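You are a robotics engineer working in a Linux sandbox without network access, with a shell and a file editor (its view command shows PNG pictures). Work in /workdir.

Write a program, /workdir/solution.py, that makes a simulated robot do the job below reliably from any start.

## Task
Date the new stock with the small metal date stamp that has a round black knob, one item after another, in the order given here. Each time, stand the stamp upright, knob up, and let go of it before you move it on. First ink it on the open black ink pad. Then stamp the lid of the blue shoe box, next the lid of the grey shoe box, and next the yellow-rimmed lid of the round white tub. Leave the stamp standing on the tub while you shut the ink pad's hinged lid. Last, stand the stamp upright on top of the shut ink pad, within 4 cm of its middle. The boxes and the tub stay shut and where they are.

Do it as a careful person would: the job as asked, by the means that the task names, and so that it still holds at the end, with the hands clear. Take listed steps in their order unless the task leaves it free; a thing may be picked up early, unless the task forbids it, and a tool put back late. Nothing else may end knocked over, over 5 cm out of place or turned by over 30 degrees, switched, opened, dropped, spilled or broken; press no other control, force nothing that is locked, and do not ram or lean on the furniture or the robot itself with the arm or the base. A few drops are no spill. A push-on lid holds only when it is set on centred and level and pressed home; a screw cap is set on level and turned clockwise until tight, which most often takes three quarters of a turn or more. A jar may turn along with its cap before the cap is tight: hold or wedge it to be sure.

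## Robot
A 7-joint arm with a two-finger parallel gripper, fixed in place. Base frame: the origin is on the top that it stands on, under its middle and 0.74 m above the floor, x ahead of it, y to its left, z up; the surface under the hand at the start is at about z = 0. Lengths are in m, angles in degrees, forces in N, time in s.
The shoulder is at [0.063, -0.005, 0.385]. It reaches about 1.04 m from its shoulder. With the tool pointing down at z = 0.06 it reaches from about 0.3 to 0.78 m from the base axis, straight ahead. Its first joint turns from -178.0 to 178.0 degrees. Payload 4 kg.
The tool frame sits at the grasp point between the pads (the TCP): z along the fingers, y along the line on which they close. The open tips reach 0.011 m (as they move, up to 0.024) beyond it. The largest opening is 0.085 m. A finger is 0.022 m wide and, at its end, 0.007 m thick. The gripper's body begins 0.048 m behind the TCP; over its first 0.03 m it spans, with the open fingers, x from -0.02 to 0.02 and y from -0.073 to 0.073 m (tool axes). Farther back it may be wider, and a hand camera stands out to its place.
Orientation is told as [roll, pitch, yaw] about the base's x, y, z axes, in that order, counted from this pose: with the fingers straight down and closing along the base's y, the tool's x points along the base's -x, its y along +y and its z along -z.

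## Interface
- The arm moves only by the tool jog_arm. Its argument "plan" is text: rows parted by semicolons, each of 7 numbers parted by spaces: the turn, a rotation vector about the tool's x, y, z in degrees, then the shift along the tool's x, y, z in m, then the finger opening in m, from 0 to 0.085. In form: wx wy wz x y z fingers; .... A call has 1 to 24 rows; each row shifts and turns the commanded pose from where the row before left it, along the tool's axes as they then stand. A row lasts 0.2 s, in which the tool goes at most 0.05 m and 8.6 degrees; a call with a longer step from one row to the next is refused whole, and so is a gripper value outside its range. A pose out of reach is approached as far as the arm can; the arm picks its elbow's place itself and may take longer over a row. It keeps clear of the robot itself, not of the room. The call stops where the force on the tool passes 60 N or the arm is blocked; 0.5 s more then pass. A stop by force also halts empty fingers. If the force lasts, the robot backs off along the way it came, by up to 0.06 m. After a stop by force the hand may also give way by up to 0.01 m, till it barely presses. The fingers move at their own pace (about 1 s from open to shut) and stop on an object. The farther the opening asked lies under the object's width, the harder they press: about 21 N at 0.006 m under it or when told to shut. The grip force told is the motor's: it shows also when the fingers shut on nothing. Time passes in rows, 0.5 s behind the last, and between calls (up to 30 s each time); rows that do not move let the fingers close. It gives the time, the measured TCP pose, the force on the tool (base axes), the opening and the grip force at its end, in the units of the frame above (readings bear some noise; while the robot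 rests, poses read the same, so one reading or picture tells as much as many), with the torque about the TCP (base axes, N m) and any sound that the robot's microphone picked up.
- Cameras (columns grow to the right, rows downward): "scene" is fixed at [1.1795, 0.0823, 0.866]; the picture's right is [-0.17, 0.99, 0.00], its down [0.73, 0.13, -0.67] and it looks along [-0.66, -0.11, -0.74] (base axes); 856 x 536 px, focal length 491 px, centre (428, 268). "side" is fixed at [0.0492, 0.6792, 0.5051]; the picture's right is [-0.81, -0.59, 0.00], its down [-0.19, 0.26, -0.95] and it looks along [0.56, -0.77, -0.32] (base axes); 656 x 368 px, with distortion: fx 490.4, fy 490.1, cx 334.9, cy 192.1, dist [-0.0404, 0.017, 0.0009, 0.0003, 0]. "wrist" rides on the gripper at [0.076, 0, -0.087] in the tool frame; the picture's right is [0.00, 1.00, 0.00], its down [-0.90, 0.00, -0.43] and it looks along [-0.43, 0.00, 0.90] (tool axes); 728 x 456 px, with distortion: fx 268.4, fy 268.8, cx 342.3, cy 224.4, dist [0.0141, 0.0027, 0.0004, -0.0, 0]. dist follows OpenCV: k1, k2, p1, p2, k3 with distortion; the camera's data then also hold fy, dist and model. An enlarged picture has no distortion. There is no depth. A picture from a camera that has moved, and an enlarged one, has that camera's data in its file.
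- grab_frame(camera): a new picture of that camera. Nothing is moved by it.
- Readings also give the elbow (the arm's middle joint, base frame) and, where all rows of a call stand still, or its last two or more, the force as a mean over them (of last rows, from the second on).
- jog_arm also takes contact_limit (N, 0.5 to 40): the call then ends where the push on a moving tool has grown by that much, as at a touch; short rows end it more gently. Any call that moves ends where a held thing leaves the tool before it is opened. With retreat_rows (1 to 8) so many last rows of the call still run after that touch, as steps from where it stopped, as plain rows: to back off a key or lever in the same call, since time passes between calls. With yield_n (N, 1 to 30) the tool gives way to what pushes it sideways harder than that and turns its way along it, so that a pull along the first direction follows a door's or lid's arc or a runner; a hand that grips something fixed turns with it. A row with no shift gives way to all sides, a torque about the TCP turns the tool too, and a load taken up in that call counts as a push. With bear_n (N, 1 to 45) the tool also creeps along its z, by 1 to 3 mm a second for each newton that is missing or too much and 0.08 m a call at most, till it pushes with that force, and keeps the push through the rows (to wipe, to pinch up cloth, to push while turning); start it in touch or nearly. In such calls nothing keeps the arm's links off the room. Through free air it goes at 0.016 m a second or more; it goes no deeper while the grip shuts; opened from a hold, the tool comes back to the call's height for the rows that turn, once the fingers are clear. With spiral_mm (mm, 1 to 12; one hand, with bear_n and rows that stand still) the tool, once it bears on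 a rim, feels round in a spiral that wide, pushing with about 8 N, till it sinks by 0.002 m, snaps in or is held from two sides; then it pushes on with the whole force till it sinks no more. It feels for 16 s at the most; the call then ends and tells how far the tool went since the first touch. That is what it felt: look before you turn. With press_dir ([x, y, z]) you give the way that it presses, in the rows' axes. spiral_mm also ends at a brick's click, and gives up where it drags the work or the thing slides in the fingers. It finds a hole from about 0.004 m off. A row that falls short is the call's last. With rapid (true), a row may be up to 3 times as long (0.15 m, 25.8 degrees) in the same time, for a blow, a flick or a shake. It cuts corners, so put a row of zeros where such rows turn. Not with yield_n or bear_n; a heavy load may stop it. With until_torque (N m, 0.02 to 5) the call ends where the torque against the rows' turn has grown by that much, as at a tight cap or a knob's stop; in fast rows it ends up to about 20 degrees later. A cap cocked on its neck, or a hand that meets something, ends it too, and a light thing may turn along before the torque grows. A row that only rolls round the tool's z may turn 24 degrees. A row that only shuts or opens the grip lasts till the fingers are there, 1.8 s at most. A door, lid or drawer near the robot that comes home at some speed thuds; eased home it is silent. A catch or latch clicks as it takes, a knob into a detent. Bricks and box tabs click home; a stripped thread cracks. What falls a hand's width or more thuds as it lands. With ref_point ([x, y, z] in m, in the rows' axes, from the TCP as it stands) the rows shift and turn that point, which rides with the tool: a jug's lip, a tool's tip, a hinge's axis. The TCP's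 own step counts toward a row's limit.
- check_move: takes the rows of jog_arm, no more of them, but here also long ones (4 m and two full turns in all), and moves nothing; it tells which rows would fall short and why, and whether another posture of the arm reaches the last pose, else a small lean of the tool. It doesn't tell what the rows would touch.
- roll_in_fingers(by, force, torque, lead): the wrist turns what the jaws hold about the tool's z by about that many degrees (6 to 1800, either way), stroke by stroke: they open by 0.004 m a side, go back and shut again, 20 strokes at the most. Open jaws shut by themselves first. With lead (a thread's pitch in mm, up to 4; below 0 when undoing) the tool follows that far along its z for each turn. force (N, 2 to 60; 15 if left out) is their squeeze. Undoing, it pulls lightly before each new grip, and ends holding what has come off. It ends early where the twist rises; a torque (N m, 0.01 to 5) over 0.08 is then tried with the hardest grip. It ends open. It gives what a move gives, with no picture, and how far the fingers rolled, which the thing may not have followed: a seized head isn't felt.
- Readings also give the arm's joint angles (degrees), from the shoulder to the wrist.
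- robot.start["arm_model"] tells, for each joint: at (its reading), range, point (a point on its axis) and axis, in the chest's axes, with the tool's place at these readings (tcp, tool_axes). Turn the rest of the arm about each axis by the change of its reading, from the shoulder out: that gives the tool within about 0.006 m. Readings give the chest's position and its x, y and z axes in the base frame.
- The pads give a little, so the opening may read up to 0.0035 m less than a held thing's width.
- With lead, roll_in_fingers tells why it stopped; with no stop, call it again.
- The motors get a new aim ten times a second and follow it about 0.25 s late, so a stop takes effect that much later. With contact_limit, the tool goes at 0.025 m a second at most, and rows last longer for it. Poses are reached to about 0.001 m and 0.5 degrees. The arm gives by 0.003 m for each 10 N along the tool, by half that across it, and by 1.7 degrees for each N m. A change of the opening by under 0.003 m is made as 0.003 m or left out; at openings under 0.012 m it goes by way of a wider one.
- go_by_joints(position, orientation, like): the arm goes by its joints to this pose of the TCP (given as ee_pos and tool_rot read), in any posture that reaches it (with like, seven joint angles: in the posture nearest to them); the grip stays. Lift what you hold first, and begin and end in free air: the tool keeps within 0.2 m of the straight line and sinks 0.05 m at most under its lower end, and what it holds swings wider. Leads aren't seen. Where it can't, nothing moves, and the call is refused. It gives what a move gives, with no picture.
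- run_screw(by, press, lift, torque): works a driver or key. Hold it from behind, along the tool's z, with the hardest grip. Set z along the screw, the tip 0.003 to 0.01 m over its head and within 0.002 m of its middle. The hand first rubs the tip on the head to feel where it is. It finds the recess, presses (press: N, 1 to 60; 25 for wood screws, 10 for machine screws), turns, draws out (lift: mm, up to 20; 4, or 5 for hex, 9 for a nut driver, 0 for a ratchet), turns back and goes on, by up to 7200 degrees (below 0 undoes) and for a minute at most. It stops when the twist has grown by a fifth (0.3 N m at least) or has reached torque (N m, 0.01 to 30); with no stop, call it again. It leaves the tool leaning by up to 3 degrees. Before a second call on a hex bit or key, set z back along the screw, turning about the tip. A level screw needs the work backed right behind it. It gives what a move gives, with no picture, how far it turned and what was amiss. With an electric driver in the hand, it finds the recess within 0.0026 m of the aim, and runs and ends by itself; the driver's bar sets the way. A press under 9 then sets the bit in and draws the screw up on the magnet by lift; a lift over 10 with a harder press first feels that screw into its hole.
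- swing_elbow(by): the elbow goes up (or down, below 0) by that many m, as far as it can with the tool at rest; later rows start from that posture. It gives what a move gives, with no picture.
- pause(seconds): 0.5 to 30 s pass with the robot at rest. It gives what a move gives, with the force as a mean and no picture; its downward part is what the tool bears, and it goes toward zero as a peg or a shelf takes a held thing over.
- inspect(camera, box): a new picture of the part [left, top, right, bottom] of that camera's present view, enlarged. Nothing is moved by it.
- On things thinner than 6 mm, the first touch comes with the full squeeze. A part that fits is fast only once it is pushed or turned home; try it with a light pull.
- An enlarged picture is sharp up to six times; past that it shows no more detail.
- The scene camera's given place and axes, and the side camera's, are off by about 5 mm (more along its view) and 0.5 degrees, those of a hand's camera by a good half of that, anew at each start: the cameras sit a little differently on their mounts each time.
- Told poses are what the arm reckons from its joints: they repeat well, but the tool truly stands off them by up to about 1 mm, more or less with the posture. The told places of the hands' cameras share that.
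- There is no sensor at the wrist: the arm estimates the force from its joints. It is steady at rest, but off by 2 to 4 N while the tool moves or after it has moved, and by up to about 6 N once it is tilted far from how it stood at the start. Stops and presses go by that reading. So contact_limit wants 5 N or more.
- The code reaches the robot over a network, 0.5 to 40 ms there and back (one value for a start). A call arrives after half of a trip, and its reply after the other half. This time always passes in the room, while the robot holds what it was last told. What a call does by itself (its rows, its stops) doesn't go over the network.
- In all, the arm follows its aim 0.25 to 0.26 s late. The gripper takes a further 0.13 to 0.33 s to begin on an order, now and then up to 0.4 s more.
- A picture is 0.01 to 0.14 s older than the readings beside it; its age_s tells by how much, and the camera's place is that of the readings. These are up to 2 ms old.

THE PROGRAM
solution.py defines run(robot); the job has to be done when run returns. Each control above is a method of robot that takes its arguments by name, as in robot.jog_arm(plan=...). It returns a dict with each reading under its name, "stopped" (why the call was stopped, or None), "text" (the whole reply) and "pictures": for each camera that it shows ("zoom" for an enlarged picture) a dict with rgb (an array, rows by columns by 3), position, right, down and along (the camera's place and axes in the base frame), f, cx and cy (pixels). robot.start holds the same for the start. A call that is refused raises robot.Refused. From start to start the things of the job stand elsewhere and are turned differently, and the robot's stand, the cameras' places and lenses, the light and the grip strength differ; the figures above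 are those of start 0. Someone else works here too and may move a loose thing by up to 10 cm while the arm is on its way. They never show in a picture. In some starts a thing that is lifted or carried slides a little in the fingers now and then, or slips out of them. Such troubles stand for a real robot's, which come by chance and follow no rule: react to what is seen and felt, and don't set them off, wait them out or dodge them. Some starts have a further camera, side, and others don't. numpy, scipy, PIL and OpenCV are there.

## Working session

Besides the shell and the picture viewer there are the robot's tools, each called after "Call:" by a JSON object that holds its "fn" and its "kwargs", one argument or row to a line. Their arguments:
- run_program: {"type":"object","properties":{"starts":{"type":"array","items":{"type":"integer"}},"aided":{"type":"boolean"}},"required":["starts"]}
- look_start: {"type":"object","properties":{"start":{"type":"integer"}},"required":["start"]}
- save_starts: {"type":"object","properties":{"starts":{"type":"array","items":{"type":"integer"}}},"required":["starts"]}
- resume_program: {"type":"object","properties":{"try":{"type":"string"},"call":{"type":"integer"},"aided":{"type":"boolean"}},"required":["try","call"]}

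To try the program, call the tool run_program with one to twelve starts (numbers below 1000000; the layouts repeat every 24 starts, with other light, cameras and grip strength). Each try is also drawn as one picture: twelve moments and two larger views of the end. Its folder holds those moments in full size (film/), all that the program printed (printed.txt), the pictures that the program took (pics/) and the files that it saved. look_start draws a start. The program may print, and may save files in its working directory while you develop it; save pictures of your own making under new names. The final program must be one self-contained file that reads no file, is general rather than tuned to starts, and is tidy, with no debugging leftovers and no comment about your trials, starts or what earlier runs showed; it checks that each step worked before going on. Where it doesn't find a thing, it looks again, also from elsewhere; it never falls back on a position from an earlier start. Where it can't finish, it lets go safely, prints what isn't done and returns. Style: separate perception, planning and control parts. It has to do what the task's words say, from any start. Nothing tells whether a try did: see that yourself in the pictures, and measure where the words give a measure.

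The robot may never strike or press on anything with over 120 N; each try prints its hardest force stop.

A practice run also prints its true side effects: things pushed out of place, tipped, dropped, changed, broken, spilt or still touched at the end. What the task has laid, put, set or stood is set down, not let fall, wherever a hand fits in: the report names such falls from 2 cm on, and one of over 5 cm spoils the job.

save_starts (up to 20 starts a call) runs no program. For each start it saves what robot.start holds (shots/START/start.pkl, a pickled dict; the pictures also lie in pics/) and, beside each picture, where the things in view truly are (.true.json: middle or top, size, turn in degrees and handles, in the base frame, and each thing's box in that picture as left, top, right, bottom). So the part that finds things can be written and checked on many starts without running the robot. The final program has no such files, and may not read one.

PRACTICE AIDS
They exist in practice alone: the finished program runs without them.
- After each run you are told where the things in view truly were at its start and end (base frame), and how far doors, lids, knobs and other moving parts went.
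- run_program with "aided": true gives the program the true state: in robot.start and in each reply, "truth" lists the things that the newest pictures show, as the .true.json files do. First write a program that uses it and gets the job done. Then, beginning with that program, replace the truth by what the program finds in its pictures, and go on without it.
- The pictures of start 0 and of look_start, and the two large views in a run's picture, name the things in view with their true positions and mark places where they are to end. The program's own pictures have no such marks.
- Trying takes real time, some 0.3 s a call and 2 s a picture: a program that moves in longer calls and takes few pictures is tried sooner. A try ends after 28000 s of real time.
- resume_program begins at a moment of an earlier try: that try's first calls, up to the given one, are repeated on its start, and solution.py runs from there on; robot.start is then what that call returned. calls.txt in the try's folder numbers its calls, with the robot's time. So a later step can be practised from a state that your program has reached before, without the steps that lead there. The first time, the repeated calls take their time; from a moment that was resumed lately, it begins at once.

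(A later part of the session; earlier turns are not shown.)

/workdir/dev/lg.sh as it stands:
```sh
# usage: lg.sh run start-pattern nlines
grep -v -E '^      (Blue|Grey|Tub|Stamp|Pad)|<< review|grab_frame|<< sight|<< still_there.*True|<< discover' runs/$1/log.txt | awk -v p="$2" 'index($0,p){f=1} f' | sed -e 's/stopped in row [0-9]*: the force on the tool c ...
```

```bash
cd /workdir; W=200 bash dev/lg.sh 016_start24 '   84 ' 175 | grep -v ' go_ '
```

```text
<< travel_for RAISED Setback('the stamp has left the fingers')
<< put_stamp RAISED Setback('the stamp has left the fingers')
>> recover()
   85 jog 122.3 [0.6502,-0.1496,0.233] [-7.6,38.4,137.9] 0.0514 [-8,35,-2,109,95,15,-122] [1,1,3]  
   86 pau 124.3 [0.6502,-0.1496,0.2331] [-7.6,38.4,137.9] 0.0514 [-8,35,-2,109,95,15,-122] [1,1,2]  
   87 jog 125.6 [0.6172,-0.1299,0.2792] [-7.6,38.4,137.9] 0.0514 [-8,27,-5,113,80,18,-108] [1,2,2]  
<< recover -> None  0.0s
>> take_stamp(Tub)
>> find(Stamp([0.66,-0.141,0.164] yaw -19 tilt 7 dir -158))
   88 jog 126.9 [0.6173,-0.1299,0.2792] [-7.6,38.4,137.9] 0.0851 [-8,27,-5,113,80,18,-108] [1,2,3]  
<< candidates(Stamp([0.66,-0.141,0.164] yaw -19 tilt 7 dir -158),[..,..,..],6) -> [[0.739,Stamp([0.686,-0.164,0.024] yaw 119 tilt 90 dir -16 ERR [2,-2,0] tyaw 164.0 ttilt 90)],[0.515,Stamp([0.68,-0.14
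>> examine(Stamp([0.686,-0.164,0.024] yaw 119 tilt 90 dir -16))
   97 inspect {'camera': 'wrist','box': [232,64,454,286]}
<< measure(Stamp([0.686,-0.164,0.024] yaw 119 tilt 90 dir -16)) -> [0.717,Stamp([0.684,-0.163,0.024] yaw 119 tilt 90 dir -16 ERR [0,-1,0] tyaw 164.0 ttilt 90)]  1.0s
<< examine -> [0.717,Stamp([0.684,-0.163,0.024] yaw 119 tilt 90 dir -16 ERR [0,-1,0] tyaw 164.0 ttilt 90)]  1.0s
<< find -> None  6.4s
   99 jog 147.7 [0.7277,-0.1293,0.1254] [-0.1,20.1,115.2] 0.0525 [-2,60,2,65,22,48,-76] [0,2,4]  
<< travel_for(..) -> Move([0.692,-0.181,0.032,-90.226,45.0] [0.054,0.093,0.0] False)  1.0s
   101 inspect {'camera': 'wrist','box': [157,100,376,319]}
<< measure(Stamp([0.684,-0.163,0.024] yaw 119 tilt 90 dir -16)) -> [0.644,Stamp([0.684,-0.163,0.024] yaw 118 tilt 90 dir -17 ERR [0,-2,0] tyaw 164.0 ttilt 90)]  0.8s
   102 jog 154.4 [0.6917,-0.1098,0.1027] [-0.3,45.0,89.6] 0.0 [10,71,0,58,48,69,-126] [2,1,4]  
   103 jog 155.9 [0.6954,-0.1482,0.0704] [-0.7,45.2,89.4] 0.0 [7,74,2,58,49,64,-126] [-3,8,21]  
   104 pau 157.2 [0.6954,-0.1482,0.0704] [-0.7,45.2,89.4] 0.0 [7,74,2,58,49,64,-126] [-3,9,22]  
   105 jog 158.2 [0.6954,-0.1483,0.0703] [-0.7,45.3,89.8] 0.0 [7,74,2,58,49,64,-126] [-4,16,33]  
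   106 pau 159.5 [0.6954,-0.1483,0.0703] [-0.7,45.3,89.8] 0.0 [7,74,2,58,49,64,-126] [-4,16,33]  
<< take_stamp RAISED Setback('the hand was stopped on its way')
>> recover()
   107 jog 160.8 [0.6892,-0.1154,0.0921] [0.7,44.8,90.1] 0.0 [9,72,0,58,48,69,-125] [0,4,2]  
   108 pau 162.1 [0.6892,-0.1153,0.0921] [0.8,44.8,90.1] 0.0 [9,72,0,58,48,69,-125] [0,4,2]  
   109 jog 163.2 [0.6941,-0.1059,0.1124] [-0.7,45.0,90.0] 0.0 [10,70,0,59,49,69,-125] [0,1,4]  
   110 jog 164.8 [0.6942,-0.1059,0.1125] [-0.7,45.0,90.0] 0.0522 [10,70,0,59,49,69,-125] [0,0,4]  
<< recover -> None  0.0s
>> take_stamp(Tub)
   112 jog 166.7 [0.6945,-0.1058,0.1392] [-0.6,45.2,89.8] 0.0522 [10,68,0,59,48,71,-124] [2,1,5]  
   114 jog 169.7 [0.6645,-0.0941,0.094] [0.2,59.7,104.7] 0.0522 [17,72,0,77,72,66,-145] [-1,4,7]  
<< travel_for(..) -> Move([0.686,-0.178,0.044,-75.226,60.0] [0.054,0.093,0.0] False)  0.9s
   115 inspect {'camera': 'wrist','box': [171,103,370,301]}
<< measure(Stamp([0.684,-0.163,0.024] yaw 118 tilt 90 dir -17)) -> [0.648,Stamp([0.693,-0.169,0.037] yaw -21 tilt 104 dir -17 ERR [-2,2,5] tyaw 165.0 ttilt 104)]  1.8s
<< still_there(Stamp) -> False  1.8s
<< take_stamp -> None  2.9s
>> take_stamp(Tub)
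   117 jog 173.5 [0.664,-0.0943,0.1281] [0.2,59.7,104.7] 0.0522 [16,68,-2,79,72,67,-143] [1,3,5]  
   119 jog 176.6 [0.7631,-0.0914,0.0835] [-0.1,59.8,104.9] 0.0522 [15,82,1,49,66,70,-126] [1,4,6]  
<< travel_for(..) -> Move([0.784,-0.176,0.033,-75.226,60.0] [-0.124,0.034,0.0] False)  0.7s
   120 inspect {'camera': 'wrist','box': [274,107,485,318]}
<< measure(Stamp([0.693,-0.169,0.037] yaw -21 tilt 104 dir -17)) -> [0.526,Stamp([0.695,-0.167,0.037] yaw -22 tilt 104 dir -18 ERR [-1,2,5] tyaw 165.0 ttilt 104)]  1.6s
   121 jog 179.7 [0.7629,-0.0918,0.0835] [-0.1,59.7,104.9] 0.0 [15,82,1,49,66,70,-126] [2,3,6]  
   122 jog 181.0 [0.7775,-0.1423,0.0536] [-0.1,60.2,104.8] 0.0 [11,86,3,44,66,67,-125] [0,2,6]  
   123 jog 183.3 [0.7861,-0.1743,0.0328] [-0.1,59.8,104.8] 0.0 [8,89,3,40,66,64,-123] [0,4,7]  
>> push([-0.124,0.034,0.0])
   124 jog 186.6 [0.7247,-0.1583,0.0331] [-0.1,59.8,104.8] 0.0 [12,82,5,61,70,60,-137] [2,3,5]  
   125 jog 190.0 [0.6621,-0.1411,0.0338] [-0.1,59.6,104.5] 0.0 [15,78,6,76,73,58,-149] [1,3,6]  
   126 jog 190.9 [0.669,-0.1433,0.0334] [-0.1,59.8,104.4] 0.0 [15,78,6,75,73,58,-148] [0,2,4]  
   127 jog 192.6 [0.6476,-0.0591,0.0841] [-0.2,59.8,104.5] 0.0 [22,72,2,78,68,66,-147] [1,2,3]  
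<< push -> None  0.0s
<< take_stamp -> None  2.5s
>> take_stamp(Tub)
>> find(Stamp([0.571,-0.134,0.038] yaw -22 tilt 104 dir -18))
   128 jog 194.5 [0.6479,-0.059,0.0832] [-0.2,59.8,104.5] 0.0851 [22,72,2,78,68,66,-147] [1,3,6]  
   129 jog 195.8 [0.6475,-0.0588,0.1432] [-0.2,59.8,104.4] 0.0851 [22,65,2,81,66,68,-143] [0,3,6]  
<< candidates(Stamp([0.571,-0.134,0.038] yaw -22 tilt 104 dir -18),[..,..,..],6) -> [[0.574,Stamp([0.623,-0.158,0.024] yaw 134 tilt 90 dir -1 ERR [-3,19,0] tyaw 179.0 ttilt 90)],[0.472,Stamp([0.622,-0
>> examine(Stamp([0.623,-0.158,0.024] yaw 134 tilt 90 dir -1))
   138 jog 214.2 [0.638,-0.135,0.1256] [-0.2,20.2,155.6] 0.0851 [-10,47,2,98,11,16,-23] [0,1,4]  
   139 inspect {'camera': 'wrist','box': [232,64,453,285]}
<< measure(Stamp([0.623,-0.158,0.024] yaw 134 tilt 90 dir -1)) -> [0.664,Stamp([0.626,-0.179,0.024] yaw 134 tilt 90 dir -1 ERR [0,-2,0] tyaw 179.0 ttilt 90)]  1.0s
<< examine -> [0.664,Stamp([0.626,-0.179,0.024] yaw 134 tilt 90 dir -1 ERR [0,-2,0] tyaw 179.0 ttilt 90)]  1.0s
<< find -> None  6.0s
   141 jog 216.9 [0.6381,-0.1353,0.1257] [-0.2,20.2,155.6] 0.0525 [-10,47,2,98,11,16,-23] [0,1,4]  
   142 jog 218.9 [0.6384,-0.1353,0.1382] [-0.2,20.3,155.6] 0.0525 [-10,46,2,98,10,18,-23] [0,2,3]  
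   145 jog 227.4 [0.6193,-0.103,0.0939] [0.1,60.0,89.9] 0.0525 [17,73,2,72,58,74,-144] [0,3,6]  
<< travel_for(..) -> Move([0.62,-0.19,0.044,-90.086,60.0] [0.091,0.09,0.0] False)  1.2s
   146 inspect {'camera': 'wrist','box': [137,126,352,341]}
<< measure(Stamp([0.626,-0.179,0.024] yaw 134 tilt 90 dir -1)) -> [0.620,Stamp([0.626,-0.178,0.024] yaw 133 tilt 90 dir -2 ERR [0,-2,0] tyaw 179.0 ttilt 90)]  1.7s
   147 jog 230.7 [0.6193,-0.1031,0.0939] [0.1,60.0,89.9] 0.0 [17,73,2,72,58,74,-144] [0,3,6]  
   148 jog 232.2 [0.6199,-0.1555,0.0639] [0.1,60.0,89.9] 0.0 [13,76,3,73,61,68,-146] [0,4,6]  
   149 jog 233.4 [0.6206,-0.1579,0.0636] [-0.5,60.2,89.4] 0.0 [13,76,4,73,62,68,-146] [-2,3,8] TOUCH
<< take_stamp RAISED Setback('the hand was stopped on its way')
>> recover()
   150 jog 234.7 [0.6204,-0.1055,0.092] [-0.4,60.2,89.5] 0.0 [17,74,2,71,58,73,-144] [0,1,6]  
   151 jog 236.4 [0.6202,-0.1053,0.0918] [-0.4,60.2,89.5] 0.0522 [17,74,2,71,58,73,-144] [0,1,6]  
<< recover -> None  0.0s
>> take_stamp(Tub)
>> find(Stamp([0.626,-0.178,0.024] yaw 133 tilt 90 dir -2))
   152 jog 237.9 [0.6201,-0.1053,0.0917] [-0.4,60.2,89.5] 0.0851 [17,74,2,71,58,73,-144] [0,1,6]  
   153 jog 239.2 [0.6203,-0.1058,0.1366] [-0.4,60.2,89.5] 0.0851 [17,68,2,74,58,75,-142] [-1,3,6]  
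<< candidates(Stamp([0.626,-0.178,0.024] yaw 133 tilt 90 dir -2),[..,..,..],6) -> [[0.662,Stamp([0.628,-0.18,0.024] yaw 136 tilt 90 dir 1 ERR [1,-2,0] tyaw -179.0 ttilt 90)],[0.561,Stamp([0.624,-0.16,
>> examine(Stamp([0.628,-0.18,0.024] yaw 136 tilt 90 dir 1))
   162 jog 259.3 [0.6556,-0.1364,0.126] [-0.2,19.7,133.9] 0.0851 [-5,50,3,90,22,27,-58] [-2,0,4]  
   163 inspect {'camera': 'wrist','box': [232,63,453,284]}
<< measure(Stamp([0.628,-0.18,0.024] yaw 136 tilt 90 dir 1)) -> [0.718,Stamp([0.627,-0.18,0.024] yaw 135 tilt 90 dir 0 ERR [0,-2,0] tyaw -179.0 ttilt 90)]  0.9s
<< examine -> [0.718,Stamp([0.627,-0.18,0.024] yaw 135 tilt 90 dir 0 ERR [0,-2,0] tyaw -179.0 ttilt 90)]  0.9s
<< find -> None  6.6s
   165 jog 261.9 [0.6556,-0.1364,0.1259] [-0.2,19.7,133.9] 0.0522 [-5,50,3,90,22,27,-58] [-2,0,4]  
<< travel_for(..) -> Move([0.637,-0.203,0.033,-60.442,30.0] [0.023,0.085,0.0] False)  1.2s
   168 inspect {'camera': 'wrist','box': [154,89,369,305]}
<< measure(Stamp([0.627,-0.18,0.024] yaw 135 tilt 90 dir 0)) -> [0.716,Stamp([0.627,-0.18,0.024] yaw 135 tilt 90 dir 0 ERR [1,-2,0] tyaw -179.0 ttilt 90)]  0.8s
   169 jog 269.7 [0.6118,-0.1591,0.1199] [0.0,29.9,119.5] 0.0 [-3,49,0,101,64,28,-115] [-2,1,4]  
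   170 jog 271.2 [0.6275,-0.1848,0.0713] [-0.1,29.9,119.5] 0.0 [-4,56,4,97,67,23,-117] [-2,3,12]  
   171 jog 272.3 [0.6271,-0.1861,0.0706] [0.0,29.8,119.5] 0.0 [-4,56,4,96,66,23,-116] [-1,1,4] TOUCH
<< take_stamp RAISED Setback('the hand was stopped on its way')
>> recover()
   172 jog 273.6 [0.6117,-0.1583,0.1221] [0.0,29.9,119.5] 0.0 [-2,49,1,101,62,27,-113] [-1,0,2]  
   173 jog 275.4 [0.612,-0.1579,0.1219] [0.0,30.3,119.5] 0.0525 [-2,49,2,101,63,27,-114] [0,0,4]  
<< recover -> None  0.0s
>> take_stamp(Tub)
>> find(Stamp([0.627,-0.18,0.024] yaw 135 tilt 90 dir 0))
   174 jog 276.9 [0.612,-0.1579,0.1219] [0.0,30.3,119.5] 0.0851 [-2,49,2,101,63,27,-114] [1,-1,4]  
   175 jog 278.1 [0.6121,-0.1586,0.1821] [0.0,30.3,119.4] 0.0851 [-6,42,-5,100,57,34,-105] [0,2,3]  
<< candidates(Stamp([0.627,-0.18,0.024] yaw 135 tilt 90 dir 0),[..,..,..],6) -> [[0.648,Stamp([0.634,-0.184,0.024] yaw 139 tilt 90 dir 4 ERR [2,-1,0] tyaw -175.0 ttilt 90)],[0.535,Stamp([0.629,-0.163,
>> examine(Stamp([0.634,-0.184,0.024] yaw 139 tilt 90 dir 4))
   183 jog 295.9 [0.6625,-0.1369,0.1262] [0.2,20.2,134.5] 0.0851 [-4,50,4,88,22,27,-58] [0,0,4]  
   184 inspect {'camera': 'wrist','box': [232,66,452,286]}
<< measure(Stamp([0.634,-0.184,0.024] yaw 139 tilt 90 dir 4)) -> [0.730,Stamp([0.633,-0.184,0.024] yaw 139 tilt 90 dir 4 ERR [0,-1,0] tyaw -175.0 ttilt 90)]  1.0s
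<< examine -> [0.730,Stamp([0.633,-0.184,0.024] yaw 139 tilt 90 dir 4 ERR [0,-1,0] tyaw -175.0 ttilt 90)]  1.1s
<< find -> None  6.9s
   186 jog 298.5 [0.6625,-0.1369,0.1263] [0.2,20.2,134.5] 0.0525 [-4,50,4,88,22,27,-58] [0,0,4]  
<< travel_for(..) -> Move([0.63,-0.201,0.032,-60.482,45.0] [0.055,0.093,0.0] False)  1.2s
   191 inspect {'camera': 'wrist','box': [144,86,357,299]}
<< measure(Stamp([0.633,-0.184,0.024] yaw 139 tilt 90 dir 4)) -> [0.679,Stamp([0.633,-0.184,0.024] yaw 138 tilt 90 dir 3 ERR [0,-1,0] tyaw -175.0 ttilt 90)]  0.9s
   192 jog 310.3 [0.5954,-0.139,0.1025] [0.1,45.0,119.7] 0.0 [8,55,2,109,-84,-40,22] [0,3,4]  
   193 jog 311.6 [0.616,-0.1755,0.0605] [0.1,45.0,119.6] 0.0 [4,62,4,104,-78,-37,19] [1,2,5]  
   194 jog 314.1 [0.6306,-0.1985,0.035] [-0.6,45.0,119.4] 0.0 [2,66,5,100,-74,-35,17] [-2,6,14]  
>> push([0.055,0.093,0.0])
   195 jog 319.2 [0.6866,-0.1078,0.0316] [0.1,45.0,119.7] 0.0 [9,69,0,86,-96,-42,36] [1,2,4]  
   196 pau 320.5 [0.6866,-0.1079,0.0317] [0.1,45.0,119.7] 0.0 [9,69,0,86,-96,-42,36] [1,2,4]  
   197 jog 321.4 [0.6852,-0.1054,0.0345] [-0.6,45.1,119.2] 0.0 [9,68,0,87,-95,-42,35] [0,1,5]  
   198 jog 322.4 [0.6815,-0.1128,0.0353] [-0.6,45.1,119.2] 0.0 [9,68,0,88,-94,-41,34] [0,2,3]  
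   199 jog 324.1 [0.6459,-0.0512,0.1059] [-0.6,45.1,119.2] 0.0 [14,58,-4,96,-101,-47,36] [1,2,5]  
<< push -> None  0.0s
<< take_stamp -> None  9.2s
>> take_stamp(Tub)
>> find(Stamp([0.687,-0.091,0.024] yaw 138 tilt 90 dir 3))
   200 jog 326.2 [0.6459,-0.0513,0.1057] [-0.6,45.1,119.2] 0.0851 [14,58,-4,96,-101,-47,36] [0,2,5]  
   201 jog 327.3 [0.6456,-0.0511,0.1204] [-0.6,45.1,119.2] 0.0851 [14,57,-4,96,-102,-48,38] [1,2,5]  
<< candidates(Stamp([0.687,-0.091,0.024] yaw 138 tilt 90 dir 3),[..,..,..],6) -> [[0.590,Stamp([0.711,-0.104,0.024] yaw 45 tilt 90 dir -90 ERR [-3,19,0] tyaw 88.0 ttilt 90)],[0.556,Stamp([0.717,-0.121
>> examine(Stamp([0.711,-0.104,0.024] yaw 45 tilt 90 dir -90))
   211 inspect {'camera': 'wrist','box': [231,63,453,285]}
<< measure(Stamp([0.711,-0.104,0.024] yaw 45 tilt 90 dir -90)) -> [0.737,Stamp([0.715,-0.125,0.024] yaw 43 tilt 90 dir -92 ERR [0,-2,0] tyaw 88.0 ttilt 90)]  0.9s
```

```bash
cd /workdir; cat dev/test_drag.py | head -50; grep -l -i drag runs/*/printed.txt 2>/dev/null | head; cat dev/lying_case.py; cat dev/drop.py
```

```text
import pickle
def run(robot):
    arm=Arm(robot,None); arm.opening=0.06; last={}
    def say(tag,pic=False,cam='wrist'):
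        r=arm.reading; s=''
        if pic:
            g=robot.grab_frame(camera=cam); t=[t for t in g['truth'] if t['name']=='date stamp']
            if t: s=str((t[0]['centre'],t[0]['yaw'],t[0]['tilt'],t[0]['foot_top_z'])); last.update(t[0])
        print(tag,r['ee_pos'],r['opening'],r['contact_force'],(r['stopped'] or '')[:40],s)
    P=lambda *a:np.array(a,float)
    for name,height,z in(('knob',0.070,0.026),('body',0.02,0.028)):
        say('look',1,'scene'); h=last['yaw']+90; a=-turned('z',h)[:,0]; p=np.array(last['centre'])+(height-0.0405)*a
        arm.opening=.07; arm.follow([P(p[0],p[1],.14,h,0),P(p[0],p[1],z,h,0)],.02); arm.set_fingers(0.0); say(name,1)
        arm.follow([P(p[0],p[1],.1,h,0)],.02); say('lifted',1); arm.rest(2); say('rested',1)
        arm.follow([P(p[0],p[1],.24,h,0),P(p[0],p[1],.24,h,-60)],.02); say('turned',1); arm.follow([P(p[0],p[1],.24,h,0),P(p[0],p[1],.1,h,0)],.02); say('back',1)
        arm.follow([P(p[0],p[1],.06,h,0)]); arm.touch(P(p[0],p[1],z,h,0)); arm.set_fingers(.07); arm.follow([P(p[0],p[1],.14,h,0)]); say('left',1)
runs/005_start0/printed.txt
runs/007_start0/printed.txt
runs/007_start1/printed.txt
runs/008_start2/printed.txt
runs/008_start3/printed.txt
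runs/008_start4/printed.txt
runs/008_start5/printed.txt
runs/008_start6/printed.txt
runs/008_start7/printed.txt
runs/008_start8/printed.txt
import sys
cases=[tuple(map(int,a.split(':'))) for a in sys.argv[1:]]; sys.argv=['x','-']
exec(open('dev/lying.py').read())
ims=[]
for n,c in cases:
    j,_=setup(n); rng=np.random.default_rng(n)
    for _ in range(c+1): st,kind,lev=sample(j,rng)
    im=np.full((400,400,3),255,np.uint8); o=st.knob
    P=lambda p:(np.array([200,200])+(p[...,:2]-o[:2])*[1,-1]*800).astype(np.int32)
    for k,t in list(j.things.items())+[(None,st)]:
        if k is Stamp: continue
        for m,f in meshes_of(t): cv2.polylines(im,[cv2.convexHull(P(f.point(m.vertices)))],True,(0,0,255) if k is None else (0,0,0),1)
    cv2.line(im,tuple(P(o).tolist()),tuple(P(SH).tolist()),(200,200,0),1)
    res=simulate(j,st,kind); cv2.putText(im,f'{n}:{c} {res}',(5,15),0,.5,(255,0,0)); ims.append(im); print(n,c,res)
while len(ims)%3: ims.append(0*ims[0])
cv2.imwrite('dev/s.png',np.vstack([np.hstack(ims[i:i+3]) for i in range(0,len(ims),3)]))

DROPS=4
def _steps(self):
    arm=self.arm; robot=arm.robot; rng=np.random.default_rng(int(abs(robot.start['pictures']['scene']['position'][0])*1e6)%100000+SEED); order=[Pad,BlueBox,GreyBox,Tub,Pad]
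    def make(i):
        state={}
        def work():
            kind=order[i+1]
            if not state:
                if not arm.grip:
                    self.take_stamp(kind); return False
                T=self.things; a,b=T[order[i]].origin,T[kind].origin
                for _ in range(60):
                    p=a+(b-a)*rng.uniform(.1,.9)+np.r_[rng.normal(0,.02,2),0]
                    pose=np.r_[p[:2],rng.uniform(.235,.27),self.kinematics.bearing(p)+rng.uniform(-50,50),arm.grip.lean+rng.uniform(-25,25)]
                    if np.isfinite(self.planner.cost(pose[None],.03,self.planner.solids())[0]) and self.travel(pose): break
                state['t']=arm.reading['clock']; v=arm.frame.axes.T@unit(b-a)*.015
                robot.jog_arm(plan='; '.join('0 0 0 %.4f %.4f %.4f 0.04'%tuple(v) for _ in range(5)))
                robot.log('DROP',i,np.round(pose,3).tolist())
                arm.order(robot.jog_arm,plan='0 0 0 0 0 0 0')
            done=self.stand_stamp_on(kind)
            if done: print('   OK',kind.__name__,'after %.0f s'%(arm.reading['clock']-state['t']),'call',robot.n)
            return done
        return work
    return [('survey',self.survey)]+[('drop%d'%k,make(int(rng.integers(4)))) for k in range(DROPS)]
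Job.steps=_steps
ROUNDS_PER_STEP=12
def extra_traces(trace,tap):
    f=Job.find
    def find(self,last):
        f(self,last)
        if isinstance(last,Stamp): print('   found',brief(self.things[Stamp],tap),'call',tap.n)
    Job.find=find
```

```bash
cd /workdir; cat runs/005_start0/printed.txt | cut -c1-200 | head -30; for r in runs/007_start0 runs/008_start2 runs/008_start5; do grep -i drag $r/printed.txt | cut -c1-250; done; grep -n -i -A22 "def drag" dev/aided_job.py dev/base.py | head -70
```

```text
over [0.6101, -0.3603, 0.2496] 0.0 [1.5, 1.1, 0.7] [-38, 57, -16, 44, 14, 80, 27] None 
swing [0.6099, -0.3604, 0.25] 0.0 [1.7, 0.8, 0.9] [-34, 56, -3, 45, 3, 79, 32] None 
0.08, 0.16, -0.04]
opening: 0.0
gripper_force: 16.0
joint angles: [-34.4, 56.3, -3.4, 44.7, 3.0, 79.2, 31.9]
elbow: [0.3449, -0.202, 0.6189]
out of reach, approached as far as the arm can: row 1
chest position: [0.0001, -0.0001, 0.3847]
chest axes: [[1.0, 0.0, 0.0], [0.0, 1.0, 0.0], [0.0, 0.0, 1.0]]
gap floor [0.6105, -0.3603, 0.0361] 0.0 [0.1, -0.6, 1.4] [-34, 71, -3, 53, 3, 56, 32] stopped in row 13: the force on the tool changed by as much as was asked; the commanded pose now lies on the row's
[1.0, 0.0, 0.0], [0.0, 1.0, 0.0], [0.0, 0.0, 1.0]]
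stopped in row 13: the force on the tool changed by as much as was asked; the commanded pose now lies on the row's line, as far along as the tool got
on stamp [0.6107, -0.2721, 0.0501] 0.0 [-0.8, 0.6, 1.5] [-28, 64, -2, 67, 3, 48, 25] stopped in row 9: the force on the tool changed by as much as was asked; the commanded pose now lies on the row's l
drag [0.6139, -0.2009, 0.0469] 0.0 [1.7, 0.8, 7.4] [-21, 62, -2, 75, 2, 43, 19] None ([0.615, -0.21, 0.014], -175.0, 88, [-0.002, 0.03])
drag [0.613, -0.1343, 0.0484] 0.0 [1.2, -4.1, 9.7] [-14, 60, -1, 80, 2, 40, 13] None ([0.614, -0.146, 0.015], -173.0, 91, [-0.001, 0.032])
up [0.6105, -0.1309, 0.1421] 0.0595 [0.7, -0.6, 1.2] [-14, 50, -2, 79, 1, 50, 13] None ([0.614, -0.146, 0.014], -174.0, 88, [-0.002, 0.03])
calls 117 pics 34 clock 160.3 cpu 21 {'take_stamp': 5, 'put_stamp': 5, 'drag_stamp': 0, 'find': 0, 'shut_pad': 2, 'go_home': 1}
calls 129 pics 36 clock 171.0 cpu 26 {'take_stamp': 6, 'put_stamp': 5, 'drag_stamp': 0, 'find': 0, 'shut_pad': 2, 'go_home': 1}
calls 192 pics 45 clock 268.8 cpu 28 {'take_stamp': 7, 'put_stamp': 7, 'drag_stamp': 0, 'find': 0, 'shut_pad': 3, 'go_home': 1}
```

```bash
cd /workdir; grep -n -E '\b5\)|, 5\b|\(0, 2\)|column_stack|np.r_\[|\[3:\]|3:\]' src/3_planning.py src/4_control.py src/5_job.py | cut -c1-170
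```

```text
src/3_planning.py:18:LEANS = np.arange(-60.0, 81.0, 5.0)
src/3_planning.py:57:    poses = poses.reshape(-1, 5)
src/3_planning.py:122:        least = np.array([5.0, 5.0, 0.0, 2.0, 10.0, 4.0, 10.0])
src/3_planning.py:153:    return [(hold, heading + np.r_[skews, skews + 180.0], np.tile(2 * skews / skews.max(), 2) ** 2)
src/3_planning.py:244:        flat, solids = poses.reshape(-1, 5), self.solids(Stamp)
src/3_planning.py:271:        return np.r_[place[:2], 0.38, bearing, 20.0]
src/3_planning.py:280:        cost = self.cost(poses.reshape(-1, 5), WIDE_OPEN, self.solids(), 0.035)
src/3_planning.py:283:        poses = poses.reshape(-1, 5)
src/3_planning.py:320:                for index in cheapest(cost, np.pad(spots, ((0, 0), (0, 2))), 5)]
src/3_planning.py:325:            return np.array([np.inf]), np.zeros((1, 5))
src/3_planning.py:329:        return cost.ravel(), poses.reshape(-1, 5)
src/3_planning.py:334:        poses = [np.column_stack([knobs + 0.013 * UP, bearing + wrapped(directions + flip - bearing),
src/3_planning.py:345:            return np.array([np.inf]), np.zeros((1, 5))
src/3_planning.py:362:            return [Move(pose, on_target=on_target) for pose in best_poses(cost + turn, poses, 5)]
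src/3_planning.py:378:                + np.abs(poses[..., 3:] - hand[3:]).sum(axis=-1) / 300.0
src/3_planning.py:381:        shut = clearance(frame_of(poses.reshape(-1, 5)), np.vstack(hand_skin(hold.width)),
src/3_planning.py:396:            cost, poses = cost.reshape(-1, 1), poses.reshape(-1, 1, 5)
src/3_planning.py:410:            cost, poses = (cost + skew_cost).ravel(), poses.reshape(-1, 5)
src/3_planning.py:422:        foot = np.r_[line[np.argmax(gap > 0.018), :2], levels.min()]
src/3_planning.py:424:        leans = [-20.0, -5.0, 0.0, 5.0, 15.0, 30.0, 45.0, 60.0]
src/3_planning.py:430:        cost, poses = cost.ravel(), poses.reshape(-1, 5)
src/3_planning.py:477:            poses = poses + np.pad(shifts, ((0, 0), (0, 2)))[:, None, None]
src/3_planning.py:478:            cost = self.cost(poses.reshape(-1, 5), hold.opening, self.solids(Stamp))
src/3_planning.py:513:        stances = self.around(pad.origin, np.arange(-10.0, 61.0, 10.0)).reshape(-1, 5)
src/3_planning.py:521:        behind = shifted(paths[:, 0], 0.025 * np.r_[normals[0, :2], max(normals[0, 2], 0.0)])
src/3_planning.py:535:                + 2.0 * hooked + np.abs(stances[:, 3:] - hand[3:]).sum(axis=1) / 300.0)
src/3_planning.py:550:            arc = backed_off(np.column_stack([rims, 0 * leans + heading, leans]), finger_reach(0.0))
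src/4_control.py:48:        return np.r_[frame.origin, heading,
src/5_job.py:88:            arm.rest(1.5)
```

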